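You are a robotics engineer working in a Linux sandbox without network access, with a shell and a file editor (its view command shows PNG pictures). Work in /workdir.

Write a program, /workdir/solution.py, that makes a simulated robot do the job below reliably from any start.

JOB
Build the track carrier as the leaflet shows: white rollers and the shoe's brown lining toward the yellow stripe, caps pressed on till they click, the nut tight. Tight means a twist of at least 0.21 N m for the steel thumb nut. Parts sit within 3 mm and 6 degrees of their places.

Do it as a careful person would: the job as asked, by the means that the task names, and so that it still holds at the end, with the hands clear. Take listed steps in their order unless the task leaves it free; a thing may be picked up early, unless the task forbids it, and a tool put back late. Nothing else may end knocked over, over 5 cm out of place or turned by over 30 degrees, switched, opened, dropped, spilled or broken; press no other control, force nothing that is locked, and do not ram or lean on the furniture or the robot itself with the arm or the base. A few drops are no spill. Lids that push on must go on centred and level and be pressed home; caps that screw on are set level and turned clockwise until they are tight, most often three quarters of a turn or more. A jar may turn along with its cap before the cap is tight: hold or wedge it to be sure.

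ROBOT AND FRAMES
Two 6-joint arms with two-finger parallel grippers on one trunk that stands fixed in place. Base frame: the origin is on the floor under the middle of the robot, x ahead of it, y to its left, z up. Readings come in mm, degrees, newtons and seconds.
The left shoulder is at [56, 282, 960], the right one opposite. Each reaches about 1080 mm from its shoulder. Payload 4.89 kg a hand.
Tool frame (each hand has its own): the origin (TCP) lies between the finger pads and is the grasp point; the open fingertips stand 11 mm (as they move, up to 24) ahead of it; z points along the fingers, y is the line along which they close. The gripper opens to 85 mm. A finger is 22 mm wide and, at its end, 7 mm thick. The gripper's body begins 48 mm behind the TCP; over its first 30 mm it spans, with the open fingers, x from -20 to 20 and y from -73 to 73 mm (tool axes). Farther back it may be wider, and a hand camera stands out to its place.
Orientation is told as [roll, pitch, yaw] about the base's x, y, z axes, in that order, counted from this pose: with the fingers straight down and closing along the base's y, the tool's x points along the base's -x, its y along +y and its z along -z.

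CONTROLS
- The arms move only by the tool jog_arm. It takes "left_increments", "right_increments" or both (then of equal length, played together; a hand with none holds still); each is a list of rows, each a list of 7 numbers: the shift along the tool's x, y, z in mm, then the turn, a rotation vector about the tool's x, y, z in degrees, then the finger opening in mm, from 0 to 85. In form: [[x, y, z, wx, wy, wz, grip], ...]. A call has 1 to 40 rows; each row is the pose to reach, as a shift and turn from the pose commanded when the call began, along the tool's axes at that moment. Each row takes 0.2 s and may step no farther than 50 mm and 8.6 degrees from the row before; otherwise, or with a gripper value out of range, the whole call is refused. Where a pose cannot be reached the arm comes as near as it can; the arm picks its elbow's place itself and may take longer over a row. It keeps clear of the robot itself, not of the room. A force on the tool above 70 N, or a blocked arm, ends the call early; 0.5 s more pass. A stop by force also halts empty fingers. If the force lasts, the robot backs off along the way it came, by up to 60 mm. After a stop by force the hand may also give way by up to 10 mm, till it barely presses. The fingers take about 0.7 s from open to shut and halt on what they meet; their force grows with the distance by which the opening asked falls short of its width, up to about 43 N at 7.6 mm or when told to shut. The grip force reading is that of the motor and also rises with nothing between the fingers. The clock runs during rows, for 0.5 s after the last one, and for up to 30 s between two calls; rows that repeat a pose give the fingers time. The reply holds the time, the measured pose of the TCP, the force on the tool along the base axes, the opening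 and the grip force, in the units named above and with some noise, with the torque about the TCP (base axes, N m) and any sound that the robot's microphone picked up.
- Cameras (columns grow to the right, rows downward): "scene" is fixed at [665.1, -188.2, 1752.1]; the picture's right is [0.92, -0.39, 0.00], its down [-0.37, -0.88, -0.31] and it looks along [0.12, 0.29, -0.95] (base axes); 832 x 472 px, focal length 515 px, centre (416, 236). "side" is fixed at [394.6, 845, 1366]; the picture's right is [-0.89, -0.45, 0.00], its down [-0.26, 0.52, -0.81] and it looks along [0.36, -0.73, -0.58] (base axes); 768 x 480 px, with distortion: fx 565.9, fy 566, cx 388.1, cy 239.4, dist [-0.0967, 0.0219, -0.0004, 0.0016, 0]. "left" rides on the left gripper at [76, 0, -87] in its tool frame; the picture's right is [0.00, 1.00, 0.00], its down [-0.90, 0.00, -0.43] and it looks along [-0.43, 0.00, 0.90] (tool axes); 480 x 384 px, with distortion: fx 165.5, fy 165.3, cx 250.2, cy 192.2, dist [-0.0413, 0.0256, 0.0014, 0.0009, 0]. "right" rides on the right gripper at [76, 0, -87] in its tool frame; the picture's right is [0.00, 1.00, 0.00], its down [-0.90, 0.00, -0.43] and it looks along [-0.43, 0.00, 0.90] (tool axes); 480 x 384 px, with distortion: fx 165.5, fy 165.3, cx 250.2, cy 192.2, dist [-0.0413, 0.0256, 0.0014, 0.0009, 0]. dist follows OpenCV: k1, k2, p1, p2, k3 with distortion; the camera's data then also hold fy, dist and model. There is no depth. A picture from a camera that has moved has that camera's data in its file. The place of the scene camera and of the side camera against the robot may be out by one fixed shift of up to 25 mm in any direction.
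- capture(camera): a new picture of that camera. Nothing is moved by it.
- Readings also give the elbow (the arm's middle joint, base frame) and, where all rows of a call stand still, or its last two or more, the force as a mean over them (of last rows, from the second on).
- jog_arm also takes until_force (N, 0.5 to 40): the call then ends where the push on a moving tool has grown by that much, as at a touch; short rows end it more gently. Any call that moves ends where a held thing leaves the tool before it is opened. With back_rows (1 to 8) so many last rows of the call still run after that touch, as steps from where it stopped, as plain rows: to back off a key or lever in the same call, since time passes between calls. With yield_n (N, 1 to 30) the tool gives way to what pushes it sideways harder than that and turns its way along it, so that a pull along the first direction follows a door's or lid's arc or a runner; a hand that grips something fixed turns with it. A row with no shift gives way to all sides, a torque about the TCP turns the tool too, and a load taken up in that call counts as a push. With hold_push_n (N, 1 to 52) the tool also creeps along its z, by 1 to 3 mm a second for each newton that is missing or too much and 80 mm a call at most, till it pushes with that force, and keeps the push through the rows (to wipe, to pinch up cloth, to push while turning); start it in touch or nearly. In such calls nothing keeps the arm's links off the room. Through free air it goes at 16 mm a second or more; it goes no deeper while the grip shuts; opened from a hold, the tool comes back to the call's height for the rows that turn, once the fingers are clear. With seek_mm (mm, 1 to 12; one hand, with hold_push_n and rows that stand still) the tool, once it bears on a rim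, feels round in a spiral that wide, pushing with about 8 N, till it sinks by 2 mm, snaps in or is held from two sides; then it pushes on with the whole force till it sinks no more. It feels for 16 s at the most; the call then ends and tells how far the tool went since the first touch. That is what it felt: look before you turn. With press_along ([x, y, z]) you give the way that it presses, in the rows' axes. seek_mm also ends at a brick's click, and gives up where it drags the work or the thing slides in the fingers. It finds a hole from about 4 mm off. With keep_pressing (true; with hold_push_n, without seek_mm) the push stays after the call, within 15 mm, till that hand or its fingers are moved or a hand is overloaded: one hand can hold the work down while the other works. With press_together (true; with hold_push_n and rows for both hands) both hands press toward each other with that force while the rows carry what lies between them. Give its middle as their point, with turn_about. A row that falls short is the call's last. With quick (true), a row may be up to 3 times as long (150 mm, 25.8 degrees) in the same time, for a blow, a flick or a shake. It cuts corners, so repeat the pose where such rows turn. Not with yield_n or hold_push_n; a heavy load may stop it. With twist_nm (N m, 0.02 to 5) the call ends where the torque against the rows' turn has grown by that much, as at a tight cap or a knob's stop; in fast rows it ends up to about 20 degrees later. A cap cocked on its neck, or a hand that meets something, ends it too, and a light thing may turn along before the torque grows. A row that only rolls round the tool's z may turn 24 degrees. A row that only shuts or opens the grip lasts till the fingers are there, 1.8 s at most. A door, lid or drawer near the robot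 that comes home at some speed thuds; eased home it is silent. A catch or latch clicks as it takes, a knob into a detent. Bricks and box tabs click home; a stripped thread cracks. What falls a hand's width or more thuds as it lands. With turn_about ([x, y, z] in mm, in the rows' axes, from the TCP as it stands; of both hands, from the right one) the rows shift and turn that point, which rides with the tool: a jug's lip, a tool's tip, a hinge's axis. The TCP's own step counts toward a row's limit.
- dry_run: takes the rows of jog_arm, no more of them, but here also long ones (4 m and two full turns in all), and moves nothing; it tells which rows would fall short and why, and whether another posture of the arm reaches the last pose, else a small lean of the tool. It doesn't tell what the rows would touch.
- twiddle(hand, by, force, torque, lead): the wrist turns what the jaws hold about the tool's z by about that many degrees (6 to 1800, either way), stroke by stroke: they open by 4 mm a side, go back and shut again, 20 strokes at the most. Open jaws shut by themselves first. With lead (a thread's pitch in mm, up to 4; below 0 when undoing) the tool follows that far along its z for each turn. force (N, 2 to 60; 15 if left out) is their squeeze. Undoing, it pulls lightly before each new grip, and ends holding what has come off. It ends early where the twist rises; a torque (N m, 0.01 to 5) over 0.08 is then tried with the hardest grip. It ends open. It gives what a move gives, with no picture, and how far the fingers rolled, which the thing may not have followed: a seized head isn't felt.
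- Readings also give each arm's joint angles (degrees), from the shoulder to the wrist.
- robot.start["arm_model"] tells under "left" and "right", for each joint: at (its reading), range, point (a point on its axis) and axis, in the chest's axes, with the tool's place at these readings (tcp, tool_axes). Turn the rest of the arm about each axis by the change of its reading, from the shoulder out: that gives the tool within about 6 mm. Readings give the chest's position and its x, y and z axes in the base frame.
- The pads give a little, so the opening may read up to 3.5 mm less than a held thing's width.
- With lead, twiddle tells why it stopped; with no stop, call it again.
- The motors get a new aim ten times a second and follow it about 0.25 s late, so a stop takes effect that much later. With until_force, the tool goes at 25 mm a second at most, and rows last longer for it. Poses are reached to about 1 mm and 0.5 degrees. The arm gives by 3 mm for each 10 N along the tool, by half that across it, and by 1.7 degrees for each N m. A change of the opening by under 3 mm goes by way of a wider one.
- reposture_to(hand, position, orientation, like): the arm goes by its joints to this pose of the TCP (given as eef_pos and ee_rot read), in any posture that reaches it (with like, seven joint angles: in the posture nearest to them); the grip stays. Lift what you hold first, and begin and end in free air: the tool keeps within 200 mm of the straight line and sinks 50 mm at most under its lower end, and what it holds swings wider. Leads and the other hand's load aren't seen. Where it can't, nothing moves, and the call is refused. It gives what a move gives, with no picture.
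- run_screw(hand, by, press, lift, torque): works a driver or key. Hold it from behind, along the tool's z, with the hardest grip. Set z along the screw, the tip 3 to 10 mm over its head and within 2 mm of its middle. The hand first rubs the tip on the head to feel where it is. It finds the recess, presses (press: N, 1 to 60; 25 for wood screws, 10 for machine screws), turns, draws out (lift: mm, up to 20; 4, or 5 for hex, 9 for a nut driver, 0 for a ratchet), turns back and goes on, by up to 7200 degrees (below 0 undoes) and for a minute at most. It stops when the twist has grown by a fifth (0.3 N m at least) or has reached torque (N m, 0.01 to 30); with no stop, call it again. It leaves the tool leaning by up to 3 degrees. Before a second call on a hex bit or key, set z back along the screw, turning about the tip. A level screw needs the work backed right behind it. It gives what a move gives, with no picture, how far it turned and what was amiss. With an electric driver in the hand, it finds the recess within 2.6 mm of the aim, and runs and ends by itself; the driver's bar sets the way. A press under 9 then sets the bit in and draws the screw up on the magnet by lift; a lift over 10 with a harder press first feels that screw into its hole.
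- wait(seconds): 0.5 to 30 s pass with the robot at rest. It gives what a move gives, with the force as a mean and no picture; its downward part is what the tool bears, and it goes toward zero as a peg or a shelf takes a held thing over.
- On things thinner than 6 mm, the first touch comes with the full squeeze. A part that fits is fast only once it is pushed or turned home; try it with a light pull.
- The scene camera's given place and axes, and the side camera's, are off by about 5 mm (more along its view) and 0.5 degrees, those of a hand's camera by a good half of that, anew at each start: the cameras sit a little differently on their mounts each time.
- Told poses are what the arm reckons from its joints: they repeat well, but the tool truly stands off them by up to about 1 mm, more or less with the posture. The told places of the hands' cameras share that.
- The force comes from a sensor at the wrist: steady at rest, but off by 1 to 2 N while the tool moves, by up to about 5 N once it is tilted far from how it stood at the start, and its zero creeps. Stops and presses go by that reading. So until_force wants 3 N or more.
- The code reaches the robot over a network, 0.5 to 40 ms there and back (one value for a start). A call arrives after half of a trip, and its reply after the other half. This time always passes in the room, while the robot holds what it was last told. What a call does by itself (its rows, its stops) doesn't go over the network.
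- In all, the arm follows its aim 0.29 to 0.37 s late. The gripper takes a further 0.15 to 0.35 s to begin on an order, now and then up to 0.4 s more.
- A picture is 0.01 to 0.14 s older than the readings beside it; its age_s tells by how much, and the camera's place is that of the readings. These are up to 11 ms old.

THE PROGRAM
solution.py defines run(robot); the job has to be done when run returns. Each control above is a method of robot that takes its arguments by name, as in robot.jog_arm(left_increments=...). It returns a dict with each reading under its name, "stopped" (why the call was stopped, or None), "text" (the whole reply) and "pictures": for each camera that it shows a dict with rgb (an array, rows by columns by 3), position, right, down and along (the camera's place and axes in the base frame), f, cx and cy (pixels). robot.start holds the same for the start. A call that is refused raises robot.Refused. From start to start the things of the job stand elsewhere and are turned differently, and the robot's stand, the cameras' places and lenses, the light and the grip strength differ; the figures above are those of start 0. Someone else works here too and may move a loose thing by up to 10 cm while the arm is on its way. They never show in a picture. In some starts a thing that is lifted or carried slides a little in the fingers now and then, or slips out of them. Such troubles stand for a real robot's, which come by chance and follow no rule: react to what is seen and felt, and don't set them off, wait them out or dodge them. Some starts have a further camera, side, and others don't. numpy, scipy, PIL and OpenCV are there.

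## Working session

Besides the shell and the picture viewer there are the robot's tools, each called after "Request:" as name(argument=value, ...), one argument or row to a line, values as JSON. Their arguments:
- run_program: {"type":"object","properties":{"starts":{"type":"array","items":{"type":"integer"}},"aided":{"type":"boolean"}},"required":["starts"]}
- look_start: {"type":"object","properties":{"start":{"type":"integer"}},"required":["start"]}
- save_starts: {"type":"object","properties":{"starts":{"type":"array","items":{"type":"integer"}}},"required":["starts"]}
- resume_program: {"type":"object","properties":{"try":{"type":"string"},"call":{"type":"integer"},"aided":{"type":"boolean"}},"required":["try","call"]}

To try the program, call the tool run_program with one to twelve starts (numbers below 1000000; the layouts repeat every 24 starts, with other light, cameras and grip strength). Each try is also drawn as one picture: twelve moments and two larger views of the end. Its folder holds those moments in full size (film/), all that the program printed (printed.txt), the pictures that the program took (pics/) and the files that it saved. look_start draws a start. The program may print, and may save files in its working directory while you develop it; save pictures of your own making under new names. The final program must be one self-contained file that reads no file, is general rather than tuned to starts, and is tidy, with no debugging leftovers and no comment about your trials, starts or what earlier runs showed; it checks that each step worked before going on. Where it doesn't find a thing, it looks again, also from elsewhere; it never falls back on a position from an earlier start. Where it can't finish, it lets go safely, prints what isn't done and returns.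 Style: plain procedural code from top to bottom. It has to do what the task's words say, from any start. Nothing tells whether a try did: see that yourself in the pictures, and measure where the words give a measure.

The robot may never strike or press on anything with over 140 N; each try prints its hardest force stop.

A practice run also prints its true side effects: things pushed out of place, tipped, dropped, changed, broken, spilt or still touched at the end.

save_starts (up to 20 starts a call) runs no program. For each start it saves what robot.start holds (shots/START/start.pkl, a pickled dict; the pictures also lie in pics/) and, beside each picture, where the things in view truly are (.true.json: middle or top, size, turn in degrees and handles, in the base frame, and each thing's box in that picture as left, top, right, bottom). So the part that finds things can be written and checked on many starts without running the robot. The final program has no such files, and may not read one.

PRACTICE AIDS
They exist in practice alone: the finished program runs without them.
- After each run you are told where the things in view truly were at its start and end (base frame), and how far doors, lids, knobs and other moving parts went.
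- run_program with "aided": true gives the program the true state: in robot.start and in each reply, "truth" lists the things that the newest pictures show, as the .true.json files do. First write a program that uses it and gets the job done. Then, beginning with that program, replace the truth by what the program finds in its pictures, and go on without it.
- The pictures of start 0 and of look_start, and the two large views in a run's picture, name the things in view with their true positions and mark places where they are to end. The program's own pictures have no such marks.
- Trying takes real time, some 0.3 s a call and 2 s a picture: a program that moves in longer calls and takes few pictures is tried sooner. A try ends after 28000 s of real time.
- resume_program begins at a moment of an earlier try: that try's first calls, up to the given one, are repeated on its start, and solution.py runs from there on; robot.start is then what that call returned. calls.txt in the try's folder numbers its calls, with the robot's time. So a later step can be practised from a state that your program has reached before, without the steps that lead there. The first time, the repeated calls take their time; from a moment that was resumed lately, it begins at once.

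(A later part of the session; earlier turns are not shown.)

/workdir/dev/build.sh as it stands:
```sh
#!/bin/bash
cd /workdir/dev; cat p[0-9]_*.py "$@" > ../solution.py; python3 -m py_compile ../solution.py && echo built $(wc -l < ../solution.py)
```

```bash
cd /workdir/dev; cat p5_planning.py
```

```text
# ---------------------------------------------------------------- choosing a grasp
# A grasp holds the hand, its pose when it takes the part, the part's place in the tool's frame (offset),
# and the yaw and lean with which the part is to be put on or down.

LEANS = (-56.0, 32.0)
PAD_ABOVE_FOOT = {"grooved roller": 2.0, "white roller": 2.0, "cap": 1.8, "spring": 7.0, "shoe": 2.0, "nut": 3.0}
BLOCKED = 100.0


def slant(part, yaw):
    """The lean that would set the tool along the part's axis."""
    axis = part["axes"][:, 2]
    angle = np.degrees(np.arctan2(-axis @ level(yaw), axis[2]))
    return float(angle) if part["kind"] in ONE_WAY_UP else float(wrap(2 * angle) / 2)


def pad_depth(kind, lean):
    """How far the pads' lowest corner lies below the TCP."""
    return 11.0 * abs(np.sin(np.radians(lean))) + fingertip(PARTS[kind]["width"]) * np.cos(np.radians(lean))


def place_in_hand(kind, lean, part_slant, rise_above_pads, put_lean):
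    """Where the pads get most of a part: its offset, the length that they hold, and its height when let go."""
    model, xs = PARTS[kind], np.arange(-12.0, 12.1, 0.5)
    sin, cos = np.sin(np.radians([lean, put_lean, lean - part_slant])), np.cos(np.radians([lean, put_lean, lean - part_slant]))
    zs = (pad_depth(kind, lean) - rise_above_pads - xs * sin[0]) / cos[0]
    along = np.arange(-model["height"] / 2, 3.0 if kind == "nut" else model["height"] / 2, 0.25)
    grip = np.clip((11.0 - np.abs(xs[:, None] + along * sin[2])) / 5.0, 0.0, 1.0)
    held = 0.25 * (grip * (zs[:, None] + along * cos[2] < fingertip(model["width"]) - 0.3)).sum(1)
    put_slant = np.radians(part_slant + put_lean - lean)
    resting = underside(kind, [np.sin(put_slant), 0.0, np.cos(put_slant)])
    height = np.maximum(pad_depth(kind, put_lean) + 1.2 - xs * sin[1] - zs * cos[1], resting)
    best = np.argmax(held - 0.7 * (height - resting) - 0.1 * np.abs(xs))
    return np.array([xs[best], 0.0, zs[best]]), held[best], height[best]


def pose_holding(point, offset, yaw, lean):
    return np.array([*(point - tool_axes(yaw, lean) @ offset), yaw, lean, 0.0])


def pose_cost(hand, pose, points, maps):
    """How awkward a pose is; BLOCKED or more where the hand would meet something, infinite where it cannot get there."""
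    if not (reachable(hand, pose) and reachable(hand, at_height(pose, TRAVEL))):
        return np.inf
    close, wide = intrusions(pose, points, maps)
    hindered = sum(np.abs(pose - other).max() < 20.0 for other in state["hindered"])
    return ((BLOCKED + 10.0 * close) * (close > -0.2) + 1.5 * np.clip(wide + 0.5, 0.0, 8.0) + 35.0 * hindered
            + 3.0 * ((pose[3] - heading(hand, pose)) / 90.0) ** 2)


def yaws_for(hand, point, only=None, period=360.0):
    """The yaws that the wrist can take over a point: all of them, or those that repeat a given one."""
    way = heading(hand, point)
    yaws = way + np.arange(-150.0, 151.0, 12.0) if only is None else only + period * np.arange(-4, 5)
    return [yaw for yaw in yaws if abs(yaw - way) < 160.0]


def ways_to_take(hand, part, leans, put_leans, askew=(0.0,)):
    """The grasps that this hand can make, each with its cost."""
    kind, width = part["kind"], PARTS[part["kind"]]["width"]
    flat, maps = min(tilt(part["axes"]), 180.0 - tilt(part["axes"])) < 1.0, heights(part)
    lengthwise = bearing(part["axes"][:, 0] if kind == "shoe" else part["axes"][:, 2])
    if flat and kind != "shoe":
        yaws = [(yaw, 0.0) for yaw in yaws_for(hand, part["place"])]
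    else:
        yaws = [(yaw, abs(off)) for off in askew for yaw in yaws_for(hand, part["place"], lengthwise + off, 180.0)]
    lowest = foot(part) + (PAD_ABOVE_FOOT[kind] if tilt(part["axes"]) < 1.0 else 1.5)
    floors = [lowest] + [BENCH + 9.2] * bool(lowest < BENCH + 9.0)
    for (yaw, off), lean, floor in itertools.product(yaws, leans, floors):
        opening = min(OPEN, width + 11.0 + off * (0.8 if kind == "shoe" else 0.3))
        part_slant = slant(part, yaw)
        for put_lean, extra in put_leans(lean, part_slant):
            offset, held, height = place_in_hand(kind, lean, part_slant, part["place"][2] - floor, put_lean)
            if kind == "shoe":
                offset[1] = np.copysign(LINING / 2, part["axes"][:, 0] @ level(yaw))
            pose = pose_holding(part["place"], offset, yaw, lean)
            cost = pose_cost(hand, pose, hand_points(width, opening), maps)
            if np.isfinite(cost) and held > 3.0:
                yield {"hand": hand, "kind": kind, "pose": pose, "offset": offset, "opening": opening, "height": height,
                       "put_lean": put_lean, "part_yaw": lengthwise - yaw,
                       "cost": cost + extra + 0.6 * off + 4.0 * max(0.0, 9.0 - held) + 0.05 * abs(lean)}


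def way_onto_deck(grasp, spot, maps):
    """The cost and the yaw of the best pose in which this grasp puts the part on its pin."""
    kind, width = grasp["kind"], PARTS[grasp["kind"]]["width"]
    point = on_deck(spot, SEAT[kind] + PARTS[kind]["height"] / 2)
    only = state["deck"][3] - 180.0 * np.round(grasp["part_yaw"] / 180.0) if kind == "shoe" else None
    points = hand_points(width, width + 9.0)
    return min(((pose_cost("left", pose_holding(point, grasp["offset"], yaw, grasp["put_lean"]), points, maps), yaw)
                for yaw in yaws_for("left", point, only)), default=(np.inf, 0.0))


def mounting_leans(kind):
    return [0.0] if kind == "nut" else [0.0, 5.0, 10.0, 15.0, 20.0, 25.0, -10.0, -20.0]


def room_on_deck(kind, spot):
    """Whether the left hand can get at this pin with a part of this kind, where the deck now lies."""
    maps = heights(pin=spot)
    for lean, part_yaw in itertools.product(mounting_leans(kind), (0.0, 180.0)):
        offset = place_in_hand(kind, lean, 0.0, PARTS[kind]["height"] / 2 - PAD_ABOVE_FOOT[kind], lean)[0]
        if way_onto_deck({"kind": kind, "offset": offset, "put_lean": lean, "part_yaw": part_yaw}, spot, maps)[0] < BLOCKED:
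            return True
    return False


def plan_mounting(part, spot):
    """The best grasp with which the left hand takes an upright part and puts it on its pin, or None."""
    if tilt(part["axes"]) > 1.0:
        return None
    maps, best, onto = heights(pin=spot), None, {}
    for grasp in ways_to_take("left", part, mounting_leans(part["kind"]), lambda lean, _: [(lean, 0.25 * abs(lean))]):
        key = (grasp["put_lean"], *np.round(grasp["offset"]))
        onto[key] = onto.get(key) or way_onto_deck(grasp, spot, maps)
        grasp["cost"] += onto[key][0]
        grasp["put_yaw"] = onto[key][1]
        if grasp["cost"] < (best["cost"] if best else BLOCKED):
            best = grasp
    return best


def free_places(kind, part=None):
    """Clear places on the bench that the left hand reaches with its fingers straight down, each with its cost."""
    room = ndimage.distance_transform_edt(bare_bench() & work_area() & (heights(part)[0] < BENCH + 9.0)) * CELL
    need = 62.0 if kind == "shoe" else PARTS[kind]["width"] / 2 + 22.0
    span = np.linalg.norm(MAP - SHOULDER["left"][:2], axis=-1)
    merit = np.where((room > 0.8 * need) & (span < 880.0), np.minimum(room - need, 25.0) - np.maximum(span - 780.0, 0.0) / 8, -np.inf)
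    places = []
    while np.isfinite(merit.max()) and len(places) < 16:
        cell = np.unravel_index(merit.argmax(), merit.shape)
        places.append((np.array([*MAP[cell], BENCH]), 0.4 * (25.0 - merit[cell])))
        merit[np.linalg.norm(MAP - MAP[cell], axis=-1) < 70.0] = -np.inf
    return places


def way_onto_bench(grasp, places, maps):
    """The cost, the yaw and the place of the best pose in which this grasp puts the part down."""
    hand, width = grasp["hand"], PARTS[grasp["kind"]]["width"]
    points, ways = hand_points(width, width + 11.0), [(np.inf, 0.0, UP)]
    for place, cost in places:
        for yaw in yaws_for(hand, place)[::2]:
            pose = pose_holding(place + grasp["height"] * UP, grasp["offset"], yaw, grasp["put_lean"])
            reversed_shoe = grasp["kind"] == "shoe" and abs(wrap(yaw + grasp["part_yaw"] - state["deck"][3])) > 110.0
            ways.append((cost + pose_cost(hand, pose, points, maps) + 30.0 * reversed_shoe
                         + np.linalg.norm((place - grasp["pose"][:3])[:2]) / 60.0, yaw, place))
    return min(ways, key=lambda way: way[0])


def righting_leans(lean, part_slant):
    """The leans with which a part may be put down, each with a cost for what it leaves undone."""
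    if abs(part_slant) > 135.0:
        wanted = [(lean - 90.0, 0.0), (lean + 90.0, 0.0)]
    else:
        wanted = [(lean - part_slant, 0.0)]
    wanted += [(lean, 70.0)] * bool(abs(part_slant) > 80.0)
    within = [(float(np.clip(ideal, *LEANS)), ideal, cost) for ideal, cost in wanted]
    return [(put, cost + 0.7 * abs(put - ideal) + 0.05 * abs(put)) for put, ideal, cost in within if abs(put - ideal) < 14.0]


def plan_moving(part):
    """The best grasp with which either hand puts the part down at a clear place, turned upright or halfway there."""
    grasps = [grasp for hand in SHOULDER for grasp in ways_to_take(
        hand, part, np.arange(LEANS[0], LEANS[1] + 1.0, 8.0), righting_leans, (0.0, -12.0, 12.0, -25.0, 25.0))]
    places, maps, best = free_places(part["kind"], part), heights(part), None
    for hand in SHOULDER:
        tried = []
        for grasp in sorted((grasp for grasp in grasps if grasp["hand"] == hand), key=lambda grasp: grasp["cost"]):
            if len(tried) == 5 or (best and grasp["cost"] > best["cost"]):
                break
            if all(abs(grasp["put_lean"] - other) > 3.0 for other in tried):
                tried.append(grasp["put_lean"])
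                cost, grasp["put_yaw"], grasp["place"] = way_onto_bench(grasp, places, maps)
                grasp["cost"] += cost
                if grasp["cost"] < (best["cost"] if best else 3.0 * BLOCKED):
                    best = grasp
    return best


def plan_pulling():
    """A pose in which a hand grips the stud, and the shift that draws the deck over clear bench toward the left arm."""
    stud = on_deck(STUD, PIN_HEIGHT[STUD] - 5.0)
    inward = bearing(SHOULDER["left"] - stud)
    beside = ~over_plate(MAP, 10.0) & ~bare_bench()
    shifts = [22.0 * level(inward + off) for off in (0, 20, -20, 40, -40, 60, -60)]
    shift = min(shifts, key=lambda shift: np.sum(beside & over_plate(MAP - shift[:2])))
    maps, points = heights(pin=STUD), hand_points(8.0, 24.0)
    poses = [(hand, pose_holding(stud, [0.0, 0.0, pad_depth("cap", lean) - 5.0], yaw, lean))
             for hand in SHOULDER for yaw in yaws_for(hand, stud) for lean in (0.0, 10.0, 20.0, 30.0)]
    cost, hand, pose = min(((pose_cost(hand, pose, points, maps) + 0.3 * pose[4], hand, pose) for hand, pose in poses
                            if reachable(hand, shifted(pose, shift))), key=lambda way: way[0], default=(np.inf, None, None))
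    return (hand, pose, shift) if cost < BLOCKED else None
```

```bash
cd /workdir/dev; cat p6_handling.py; cat dbg.py; cat x7.py
```

```text
# ---------------------------------------------------------------- handling the parts

# How far above its seat a part may stop and be on its pin all the same; caps and the nut go home later.
SLACK = {"grooved roller": 8.0, "white roller": 8.0, "cap": 4.0, "spring": 8.0, "shoe": 8.0, "nut": 9.6}
THREAD_PITCH = 1.25
# Twists in N m: the nut is run down to the first; it counts as tight if it then bears one of the others.
SNUG, TIGHT = 0.25, (0.31, 0.26, 0.23)


def holding(grasp):
    return abs(reading(grasp["hand"], "opening") - PARTS[grasp["kind"]]["width"]) < 2.6


def let_go(hand, opening):
    move(hand, grip=opening, hold=1)
    state["held"] = None
    rise(hand)


def told_error(view):
    """How far the tool's place in the pictures lies from the place that the arm reads."""
    return view["tcp"] - view["pose"][:3]


def reach_down(hand, pose, opening):
    """Comes down from above with open fingers, feeling its way over the last stretch. Tells whether it got there."""
    stopped = travel(hand, shifted(pose, 26.0 * UP), grip=opening) or move(hand, pose, step=5.0, until_force=6.0)
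    if stopped and np.linalg.norm((measured(hand) - pose)[:3]) > 2.5:
        rise(hand)
        return False
    return True


def pick_up(part, grasp, exactly):
    """Takes the part and lifts it. Where it matters exactly how it is held, a last look comes first."""
    hand, (yaw, lean) = grasp["hand"], grasp["pose"][3:5]
    make_room_for(hand)
    place = part["place"]
    if exactly:
        view = view_of(hand, place, yaw, lean, lean=lean, grip=grasp["opening"])
        again = fit_part(part["kind"], [view], place, part["axes"], [3, 3, 0, 0, 0, 2 * (part["kind"] == "shoe")])
        if again["match"] < 0.8 * LEAST_MATCH[part["kind"]] or np.linalg.norm(again["place"] - place) > 4.0:
            return False
        place = again["place"] - told_error(view)
    if not reach_down(hand, pose_holding(place, grasp["offset"], yaw, lean), grasp["opening"]):
        state["hindered"].append(grasp["pose"])
        return False
    move(hand, grip=0.0)
    if not holding(grasp):
        let_go(hand, max(grasp["opening"], min(OPEN, reading(hand, "opening") + 8.0)))
        return False
    grasp["offset"][[0, 2]] = ((place - reading(hand, "eef_pos")) @ tool_axes(yaw, lean))[[0, 2]]
    state["held"] = grasp
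    forget(place)
    rise(hand)
    return True


def put_down(grasp):
    """Sets the held part down at the grasp's place on the bench. Tells whether it was still in the hand there."""
    hand = grasp["hand"]
    pose = pose_holding(grasp["place"] + grasp["height"] * UP, grasp["offset"], grasp["put_yaw"], grasp["put_lean"])
    if holding(grasp):
        travel(hand, shifted(pose, 14.0 * UP))
    arrived = holding(grasp)
    if arrived:
        move(hand, shifted(pose, -1.0 * UP), step=2.5, until_force=4.0)
        remember(grasp["kind"], grasp["place"] + 8.0 * UP)
    let_go(hand, PARTS[grasp["kind"]]["width"] + 12.0)
    return arrived


def set_aside(grasp):
    """Puts a part that could not go on back on the bench, at a clear place or else where it came from."""
    cost, grasp["put_yaw"], grasp["place"] = way_onto_bench(grasp, free_places(grasp["kind"]), heights())
    if not np.isfinite(cost):
        grasp["put_yaw"] = grasp["pose"][3]
        grasp["place"] = grasp["pose"][:3] + tool_axes(*grasp["pose"][3:]) @ grasp["offset"] - grasp["height"] * UP
    put_down(grasp)


def pull_deck():
    """Draws the deck a little nearer by its stud. Tells whether a hand could get at it."""
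    plan = plan_pulling()
    if plan is None:
        return False
    hand, pose, shift = plan
    make_room_for(hand)
    if reach_down(hand, pose, 24.0):
        move(hand, grip=0.0)
        move(hand, shifted(pose, shift), step=4.0, until_force=20.0)
        let_go(hand, 24.0)
    return look_at_deck(STUD, heading("left", pose)) is not None


def press(newtons, rows, *goals, **options):
    """Presses straight down with the left hand."""
    down = [float(v) for v in tool_axes(*state["left"]["pose"][3:]).T @ -UP]
    return move("left", *goals, hold=rows, hold_push_n=newtons, press_along=down, **options)


def slid_down(grasp, view):
    """How far the held part has slid down between the fingers, as this view shows it."""
    place = view["tcp"] + view["axes"] @ grasp["offset"]
    axes = turn(UP, view["pose"][3] + 180.0 * np.round(grasp["part_yaw"] / 180.0))
    fits = [fit_part(grasp["kind"], [view], place - drop * UP, axes, [0.1, 0.1, 3, 0, 0, 0]) for drop in (0.0, 4.0, 8.0)]
    slid = place[2] - max(fits, key=lambda fit: fit["match"])["place"][2]
    return slid if slid > 3.0 else 0.0


def line_up(grasp, spot):
    """Looks at the deck and at the held part. Returns the pose that seats the part on its pin, or None."""
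    kind, lean = grasp["kind"], grasp["put_lean"]
    for _ in range(3):
        if not holding(grasp):
            return None
        view = view_of("left", on_deck(STUD), grasp["put_yaw"], lean + 10.0, lean=lean, height=TRAVEL)
        held = bulk(kind, view["tcp"] + view["axes"] @ grasp["offset"], view["pose"][3])
        moved = follow_deck(view, held) if holding(grasp) else None
        if moved is None:
            return None
        if moved > 4.0 or kind == "shoe":
            cost, grasp["put_yaw"] = way_onto_deck(grasp, spot, heights(pin=spot))
            if cost >= BLOCKED:
                return None
        if moved <= 4.0:
            point = on_deck(spot, SEAT[kind] + PARTS[kind]["height"] / 2 + slid_down(grasp, view)) - told_error(view)
            return pose_holding(point, grasp["offset"], grasp["put_yaw"], lean)
    return None


def slide_on(grasp, seated, spot):
    """Lowers the part onto its pin, feeling for it where it bears on a rim. Tells whether it went all the way."""
    kind, clicks = grasp["kind"], state["clicks"]
    pin_top = shifted(seated, (PIN_HEIGHT[spot] - SEAT[kind]) * UP)

    def above_seat():
        return reading("left", "eef_pos")[2] - seated[2]

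    def home():
        return above_seat() < SLACK[kind] or state["clicks"] > clicks

    travel("left", shifted(pin_top, 8.0 * UP))
    if not holding(grasp):
        return False
    way = [shifted(pin_top, 4.0 * UP), shifted(seated, -5.0 * UP)]
    for _ in range(3):
        touched = move("left", *way, step=2.5, until_force=7.0) or above_seat() > -2.5
        if not touched or not holding(grasp):
            return False
        stuck_at = above_seat()
        if not home():
            press(8.0, 4)
        if not home() and above_seat() > stuck_at - 2.0:
            press(8.0, 3, seek_mm=3.0)
        if home():
            return True
        way = [at_height(state["left"]["pose"], seated[2] - 5.0)]
    return False


def put_on(grasp, spot):
    """Puts the held part on its pin, pressing a cap till it clicks. Tells whether it left the hand over the pin."""
    kind, clicks = grasp["kind"], state["clicks"]
    for _ in range(2):
        seated = line_up(grasp, spot)
        if seated is None:
            break
        if slide_on(grasp, seated, spot) or not holding(grasp):
            for newtons in (16.0, 21.0) if kind == "cap" else ():
                if state["clicks"] == clicks and holding(grasp):
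                    press(newtons, 6)
            let_go("left", PARTS[kind]["width"] + 9.0)
            return True
        rise("left")
    set_aside(grasp)
    return False


def look_at_deck(spot, yaw):
    """A slanting view of a pin with the deck's pose brought up to date, from other sides if need be; or None."""
    for off in (0.0, 50.0, -50.0):
        view = view_of("left", on_deck(np.array(spot) * 0.75), yaw + off, 28.0, height=TRAVEL, grip=OPEN)
        if follow_deck(view) is not None:
            return view
    return None


def height_on_pin(kind, spot, view):
    """How far above its seat a part of this kind shows on this pin; infinite where there is none."""
    if view is None:
        return np.inf
    seat, axes = on_deck(spot, SEAT[kind] + PARTS[kind]["height"] / 2), deck_frame(state["deck"])[1]
    fits = [fit_part(kind, [view], seat + lift * UP, axes, [0.1, 0.1, 2, 0, 0, 0]) for lift in (0.0, 4.0, 8.0)]
    part = max(fits, key=lambda fit: fit["match"])
    there = max(colour_share(fit, view) for fit in fits) > 0.4 if kind in ("cap", "spring") else part["match"] > 0.33
    return part["place"][2] - seat[2] if there else np.inf


def press_cap_home(grasp, spot, view):
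    """Presses a cap that lies on its axle with the shut fingertips. Tells whether it bore the push."""
    lean = grasp["put_lean"]
    top = on_deck(spot, SEAT["cap"] + PARTS["cap"]["height"]) - told_error(view)
    pose = pose_holding(top, [9.0 * np.sign(lean), 0.0, fingertip(0.0)], grasp["put_yaw"], lean)
    travel("left", shifted(pose, 14.0 * UP), grip=0.0)
    move("left", shifted(pose, -3.0 * UP), step=2.5, until_force=7.0)
    press(24.0, 10)
    borne = reading("left", "ft_force")[2] > 18.0
    rise("left")
    return borne


def bears_twist(torque):
    """Turns the nut on with the hardest grip, till it bears this twist. A push keeps the deck still, if the grip can spare it."""
    move("left", grip=0.0)
    push = float(np.clip(0.4 * (reading("left", "gripper_force") - 20.0), 0.0, 10.0))
    turns = [state["left"]["pose"] - [0.0, 0.0, 0.0, degrees, 0.0, 0.0] for degrees in range(3, 25, 3)]
    stopped = move("left", *turns, twist_nm=torque, **({"hold_push_n": push} if push > 1.0 else {}))
    return "torque" in (stopped or "")


def tighten_nut(grasp, view):
    """Runs the nut down the stud and tightens it. Tells whether it then bears the twist asked for."""
    point = on_deck(STUD, SEAT["nut"] + PARTS["nut"]["height"] / 2 + 4.0) - told_error(view)
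    pose = pose_holding(point, grasp["offset"] * [0, 0, 1], heading("left", point), 0.0)
    if not reach_down("left", pose, grasp["opening"]):
        return False
    move("left", grip=PARTS["nut"]["width"] - 4.0)
    tight = False
    if holding(grasp):
        for _ in range(4):
            reply = act("twiddle", hand="left", by=1080.0, force=15.0, torque=SNUG, lead=THREAD_PITCH)
            state["left"].update(pose=pose, grip=float(reading("left", "opening")))
            state["left"]["pose"] = measured("left")
            if reply["stopped"]:
                break
            move("left", at_height(state["left"]["pose"], pose[2]))
        tight = any(bears_twist(torque) for torque in TIGHT)
    let_go("left", grasp["opening"])
    return tight


def make_fast(grasp, spot, clicks):
    """Looks whether the part is on its pin, finishes what a cap or the nut still needs, and looks whether it sits."""
    kind, fast = grasp["kind"], grasp["kind"] not in ONE_WAY_UP or state["clicks"] > clicks
    for off in (0.0, 40.0, -40.0, 0.0):
        view = look_at_deck(spot, grasp["put_yaw"] + off)
        height = height_on_pin(kind, spot, view)
        if fast and height < (11.0 if kind == "spring" else 3.0):
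            return True
        if kind in ONE_WAY_UP and height < 14.0:
            fast = press_cap_home(grasp, spot, view) if kind == "cap" else tighten_nut(grasp, view)
    return False


def fit_on(kind, spot):
    """One step of the leaflet: finds a part, brings it within reach and upright, and puts it on."""
    shuffles = 0
    for _ in range(14):
        part = find(kind)
        if part is None:
            return False
        grasp, clicks = plan_mounting(part, spot), state["clicks"]
        if grasp is not None:
            if pick_up(part, grasp, exactly=True):
                if put_on(grasp, spot) and make_fast(grasp, spot, clicks):
                    return True
                survey()
        elif shuffles == 2 or not room_on_deck(kind, spot):
            shuffles = 0
            if not pull_deck():
                survey()
        else:
            grasp = plan_moving(part)
            if grasp is None:
                forget(part["place"])
            elif pick_up(part, grasp, exactly=False):
                shuffles += tilt(part["axes"]) < 1.0
                if not put_down(grasp):
                    survey()
    return False


def build():
    for hand in SHOULDER:
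        measure_camera(hand)
    if any(survey() and measure_deck() for _ in range(3)):
        for kind, spot in STEPS:
            if not fit_on(kind, spot):
                return
            state["done"].append((kind, spot))


def run(robot):
    state.update(robot=robot, reply=robot.start, deck=None, loose=[], done=[], held=None, hindered=[], surveys=0, clicks=0,
                 covered=np.full(MAP.shape[:2], 2))
    for hand in SHOULDER:
        state[hand] = {"grip": OPEN, "mount": np.zeros(6)}
        state[hand]["pose"] = measured(hand)
    try:
        build()
    except robot.Refused as refusal:
        print("A move was refused:", refusal)
        if state["held"] is not None:
            set_aside(state["held"])
    for kind, spot in STEPS[len(state["done"]):]:
        print("Not done:", kind, "at", spot)
    for hand in SHOULDER:
        park(hand)


import pickle, time, traceback
np.set_printoptions(precision=1,suppress=True,linewidth=200)
DATA=[]; TAG=[]
KN={'grooved steel roller':'grooved roller','white roller':'white roller','red axle cap':'cap','green spring':'spring','steel thumb nut':'nut','belt shoe':'shoe','carrier deck':'deck'}
def log(*a):
    with open('log.txt','a') as f: print(f"{state['reply']['clock']:5.0f}",*a,file=f)
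def tr_of(r):
    t=r.get('truth',[]); return t['things'] if isinstance(t,dict) else t
def near_truth(p,kind):
    c=[t for t in state.get('truth',[]) if KN.get(t['name'])==kind]
    return min(c,key=lambda t:np.linalg.norm(np.array(t['centre'])-p)) if c else None
def wrapf(name,after,before=None):
    f=globals()[name]
    def g(*a,**k):
        TAG.append(name)
        if before: before(*a,**k)
        try: r=f(*a,**k)
        finally: TAG.pop()
        if after: after(r,*a,**k)
        return r
    globals()[name]=g
def a_act(r,name,**k):
    if name=='capture': state['truth']=tr_of(r); return
    ex=[l for l in r['text'].split('\n') if not l.startswith(('left_','right_','clock','chest','left joints allow','right joints allow','stopped in','truth','strokes','stops so far'))]
    s=(r['stopped'] or '')
    if 'changed by as much' in s or 'torque grew' in s or 'it sank and' in s: s=''
    if s or ex: log('     !',TAG[-1:],s[:110],' '.join(ex)[:170])
wrapf('act',a_act)
CALLS=[]
def a_move(r,h,*g,**k):
    R=state['reply']; CALLS.append(dict(t=R['clock'],tag=list(TAG),h=h,goal=np.array(g[-1]) if g else None,cmd=state[h]['pose'].copy(),meas=measured(h),op=float(R[h+'_opening']),grip=state[h]['grip'],F=reading(h,'ft_force'),T=reading(h,'wrist_torque'),r=r,k=k,text=R['text'][-300:]))
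wrapf('move',a_move)
wrapf('bears_twist',lambda r,t:log('   twist' if r else '   TWIST',t,r,'gf',reading('left','gripper_force'),'z,yaw',CALLS[-2]['meas'][2:4],CALLS[-1]['meas'][2:4]))
wrapf('room_on_deck',lambda r,k,s:r or log('  NO ROOM'))
def a_pic(v,h):
    w={k:x for k,x in v.items() if k!='rgb'}; w['jpg']=cv2.imencode('.png',np.clip(v['rgb'],0,255).astype(np.uint8))[1]; w['mount']=state[h]['mount'].copy(); w['deck']=state['deck']; w['clock']=state['reply']['clock']
    DATA.append((list(TAG),w,state['truth'])); v['n']=len(DATA)-1
wrapf('picture_from',a_pic)
wrapf('mount_from_fingers',lambda r,h,v:log('fingers',h,round(r,2),state[h]['mount'][:3]))
wrapf('mount_from_deck',lambda r,h,v:log('deckcal',round(r,2),state[h]['mount'],state['deck']))
wrapf('survey',lambda r:log('SURVEY',r,state['deck'],' '.join(f"{t['kind'][:2]}{t['likeness']:.2f}" for t in state['loose'] if t['likeness']>.3)))
def a_rec(p,kind,views,near,sup):
    if 'search_deck' in TAG: return
    t=near_truth(p['place'],kind)
    log('  seen',kind,p['place'],'tilt',round(tilt(p['axes'])),'m',round(p['match'],2),'sup',len(sup),'#',views[0]['n'],views[0]['hand'][0],('T',p['place']-t['centre'],t['tilt']) if t else '',[round(float(openness(p,views,e)),2) for e in(1,-1)] if kind=='cap' and tilt(p['axes'])>1 else '')
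wrapf('recognise',a_rec)
wrapf('search_deck',lambda p,k:log('  SEARCHED',p and (p['place'],round(tilt(p['axes'])),round(p['match'],2)),[(t['centre'],t['tilt']) for t in state['truth'] if 'nut' in t['name']],'#',len(DATA)-3))
wrapf('examine',lambda r,t:r is None and log('  REJECTED',t['kind'],t['place'],round(t['likeness'],2),'#',len(DATA)-3))
def a_plan(g,part,*a):
    if g: log('  plan','mount' if a else 'MOVE',g['hand'][0],g['pose'][3:5],'->',round(g['put_yaw']),round(g['put_lean']),g.get('place',''),'off',g['offset'],'h',round(g['height'],1),'cost',round(g['cost']))
    elif not a: log('  NO PLAN')
wrapf('plan_mounting',a_plan); wrapf('plan_moving',a_plan)
wrapf('pick_up',lambda r,p,g,exactly:(not r) and log('  PICK FAILED',[(round(c['op'],1),round(float(c['meas'][2]-c['goal'][2]),1) if c['goal'] is not None else '',int(bool(c['r']))) for c in CALLS[-3:]],state['lastfit'][0][:2],round(state['lastfit'][1],2),'#',len(DATA)-1))
def a_sih(r,g,v):
    t=near_truth(v['tcp'],g['kind']); tt=((np.array(t['centre'])-v['tcp'])@v['axes']-g['offset'],t['tilt']) if t else ''
    log('   SLID' if r or (t and tt[0][2]>2.5) else '   hand',round(r,1),'op',v['opening'],'#',v['n'],tt)
wrapf('slid_down',a_sih)
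_fo=fit_outlines
def fit_outlines(s,start,spread,reaches,*a):
    r=_fo(s,start,spread,reaches,*a); state['lastfit']=(r[0]-start,r[1])
    return r
wrapf('follow_deck',lambda r,v,*a:(r is None or r>4) and log('   DECK MOVED',r and round(r,1),state['deck'],'#',v['n']))
for n in ('spot_deck','view_of','look_at_deck','reach_down','glide'): wrapf(n,None)
wrapf('put_down',lambda r,g:r or log('  LOST ON THE WAY')); wrapf('set_aside',lambda r,g:None)
wrapf('line_up',lambda r,g,s:r is None and log('  LINE UP FAILED',reading('left','opening')))
wrapf('pull_deck',lambda r:log('  PULLED',r,state['deck']))
wrapf('press_cap_home',lambda r,*a:log('  PRESSED HOME',r))
def rel(g,seated): return (reading('left','eef_pos')-seated[:3])@turn(UP,seated[3])
def b_slide(g,seated,spot): state['cur']=(g,seated)
wrapf('slide_on',lambda r,g,s,sp:log('   slide',r,rel(g,s),'F',reading('left','ft_force')@turn(UP,s[3]),'op',reading('left','opening')),b_slide)
wrapf('press',lambda r,n,rows,*a,**k:log('    press',n,k,rel(*state['cur']),'F',reading('left','ft_force')),lambda n,rows,*a,**k:k and log('    BEARS',rel(*state['cur'])))
wrapf('tighten_nut',lambda r,*a:log('   tight',r))
def a_sits(r,kind,spot,v):
    t=near_truth(on_deck(spot,20),kind); log('   onpin' if r<(11 if kind=='spring' else 3) or (kind=='nut' and r<10) else '   NOT ON PIN',round(r,1),round(state['lastfit'][1],2),'#',len(DATA)-1,(t['foot_top_z'][0],t['tilt']) if t else '')
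wrapf('height_on_pin',a_sits)
wrapf('make_fast',None); wrapf('put_on',None)
wrapf('fit_on',lambda r,k,s:r or log('STEP FAILED'),lambda k,s:log('STEP',k,s))
_run=run
def run(robot):
    t0=time.time()
    try: _run(robot)
    except Exception:
        log(traceback.format_exc()); print('CRASH')
    log('END done',len(state['done']),'pics',len(DATA),'real',round(time.time()-t0),'cpu',round(time.process_time()))
    print('done',len(state['done']))
    pickle.dump(DATA,open('views.pkl','wb')); pickle.dump(CALLS,open('calls.pkl','wb'))

# practice harness: drops parts over the deck on purpose, and skips running the nut down
_line_up=line_up; DROPPED=set(); RNG=[]
def line_up(grasp,spot):
    if not RNG: RNG.append(np.random.default_rng(int(abs(state['deck'][0])*1000)))
    rng=RNG[0]; key=(grasp['kind'],spot)
    if key not in DROPPED:
        DROPPED.add(key)
        if grasp['kind']=='nut' or rng.random()<.3:
            at=(round(rng.uniform(-110,110)),round(rng.uniform(-60,60)))
            travel('left',pulled_in('left',at_height(pose_holding(on_deck(at),grasp['offset'],grasp['put_yaw'],grasp['put_lean']),TRAVEL)))
            move('left',grip=PARTS[grasp['kind']]['width']+12.,hold=4); move('left',grip=0.); log('  FORCED DROP',at)
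            return None
    return _line_up(grasp,spot)
def make_fast(grasp,spot,clicks,_f=make_fast):
    return height_on_pin('nut',spot,look_at_deck(spot,grasp['put_yaw']))<10 if grasp['kind']=='nut' else _f(grasp,spot,clicks)
```

```bash
cd /workdir/dev; cp p[1-6]_*.py bak/; ./build.sh dbg.py; cat sm.py; cat lib.py; cat ed.py; cat mont.py
```

```text
built 1553
import sys,re,glob
# compact anomaly digest of run logs
for d in sorted(glob.glob(f'/workdir/runs/{sys.argv[1]}_start*'),key=lambda x:int(x.split('start')[-1])):
    if len(sys.argv)>2 and d.split('start')[-1] not in sys.argv[2].split(','): continue
    L=open(d+'/log.txt').read().split('\n'); print('==',d.split('/')[-1],L[-2].strip()); step=None; n=0; prev=''
    for l in L[:-2]:
        t=l[:5].strip(); b=' '.join(l[5:].split())
        if b.startswith('STEP ') and 'FAILED' not in b: step=b[5:].replace('.0','').replace(' roller','').replace(' ',''); continue
        if re.match(r'(fingers|deckcal|seen|plan mount|hand|slide True|onpin|press|tight True|twist|deck \[|plan MOVE|\! \[.(move|tighten_nut|press).\] (heard: snap|fingers rolled|the left tool|the twist))',b): 
            m=re.match(r'plan MOVE (.)',b)
            if m: print('  ',t,step,'MOVE',m.group(1),re.sub(r'off.*cost','c',b[12:])); n+=1
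            prev=b
            continue
        if b.startswith('SURVEY'):
            if step is None: continue
            b=b[:12]
        if b.startswith('REJECTED') and prev.startswith('seen'): b+=' | '+prev[prev.index('tilt'):][:60]
        print('  ',t,step,b[:150]); prev=b; n+=1
        if n>int(sys.argv[3] if len(sys.argv)>3 else 14): print('   ...'); break
import pickle,glob,sys,time,os
from mont import mont
for f in sorted(glob.glob('/workdir/dev/p[0-9]_*.py')): exec(compile(open(f).read(),f,'exec'))
np.set_printoptions(precision=2,suppress=True,linewidth=170)
state.update(hindered=[],left={'mount':np.zeros(6)},right={'mount':np.zeros(6)})
def load(path):
    D=pickle.load(open(path,'rb'))
    for e in D:
        v=e[1]; v['rgb']=v['rgb'].astype(np.float32); balance(v)
    return D
def bgr(v): return np.clip(v['rgb'][...,::-1],0,255).astype(np.uint8)
def draw(v,outl,place,axes,half=32,scale=5,centre=None,mount=None):
    c=project(v,np.array(place if centre is None else centre,float),mount).astype(int)
    hx,hy=(half,half) if np.isscalar(half) else half
    im=cv2.getRectSubPix(bgr(v),(2*hx+1,2*hy+1),(float(c[0]),float(c[1])))
    im=cv2.resize(im,None,fx=scale,fy=scale,interpolation=cv2.INTER_CUBIC)
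    for name,P,T in outl((camera(v,mount)[0]-place)@axes):
        W=P@axes.T+place
        for u,s in zip(project(v,W,mount),in_sight(v,W)):
            q=(u-c+[hx,hy]+.5)*scale
            cv2.circle(im,(int(q[0]),int(q[1])),1,(0,255,255) if s else (255,0,255),-1)
    return im

def loadrun(path):
    D=pickle.load(open(path+'/views.pkl','rb'))
    return D
def getv(D,i):
    t,w,tr=D[i]; v={k:x for k,x in w.items()}; v['rgb']=cv2.imdecode(w['jpg'],1).astype(np.float32); state[v['hand']]['mount']=v['mount']; return v

KN={'grooved steel roller':'grooved roller','white roller':'white roller','red axle cap':'cap','green spring':'spring','steel thumb nut':'nut','belt shoe':'shoe','carrier deck':'deck'}
def runs(*ns): return [d for n in ns for d in sorted(glob.glob(f'/workdir/runs/{n:03d}_start*'))]
def sub(f,a,b):
    s=open(f).read(); assert s.count(a)==1,(f,a,s.count(a)); open(f,'w').write(s.replace(a,b))
def cut(f,a,b,new):
    s=open(f).read(); i=s.index(a); j=s.index(b,i+1) if b else len(s); open(f,'w').write(s[:i]+new+s[j:])
import sys,cv2,numpy as np
def mont(ims,cols,scale=1,out='/workdir/v/a.png',labels=None):
    o=[]
    for i,x in enumerate(ims):
        x=cv2.resize(x,None,fx=scale,fy=scale,interpolation=cv2.INTER_CUBIC) if scale!=1 else x.copy()
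        if labels: cv2.putText(x,str(labels[i]),(3,14),0,0.5,(0,255,255),1)
        o.append(x)
    H=max(x.shape[0] for x in o);W=max(x.shape[1] for x in o)
    o=[np.pad(x,((0,H-x.shape[0]),(0,W-x.shape[1]),(0,0))) for x in o]
    while len(o)%cols:o.append(o[0]*0)
    cv2.imwrite(out,np.vstack([np.hstack(o[i:i+cols]) for i in range(0,len(o),cols)]))
```

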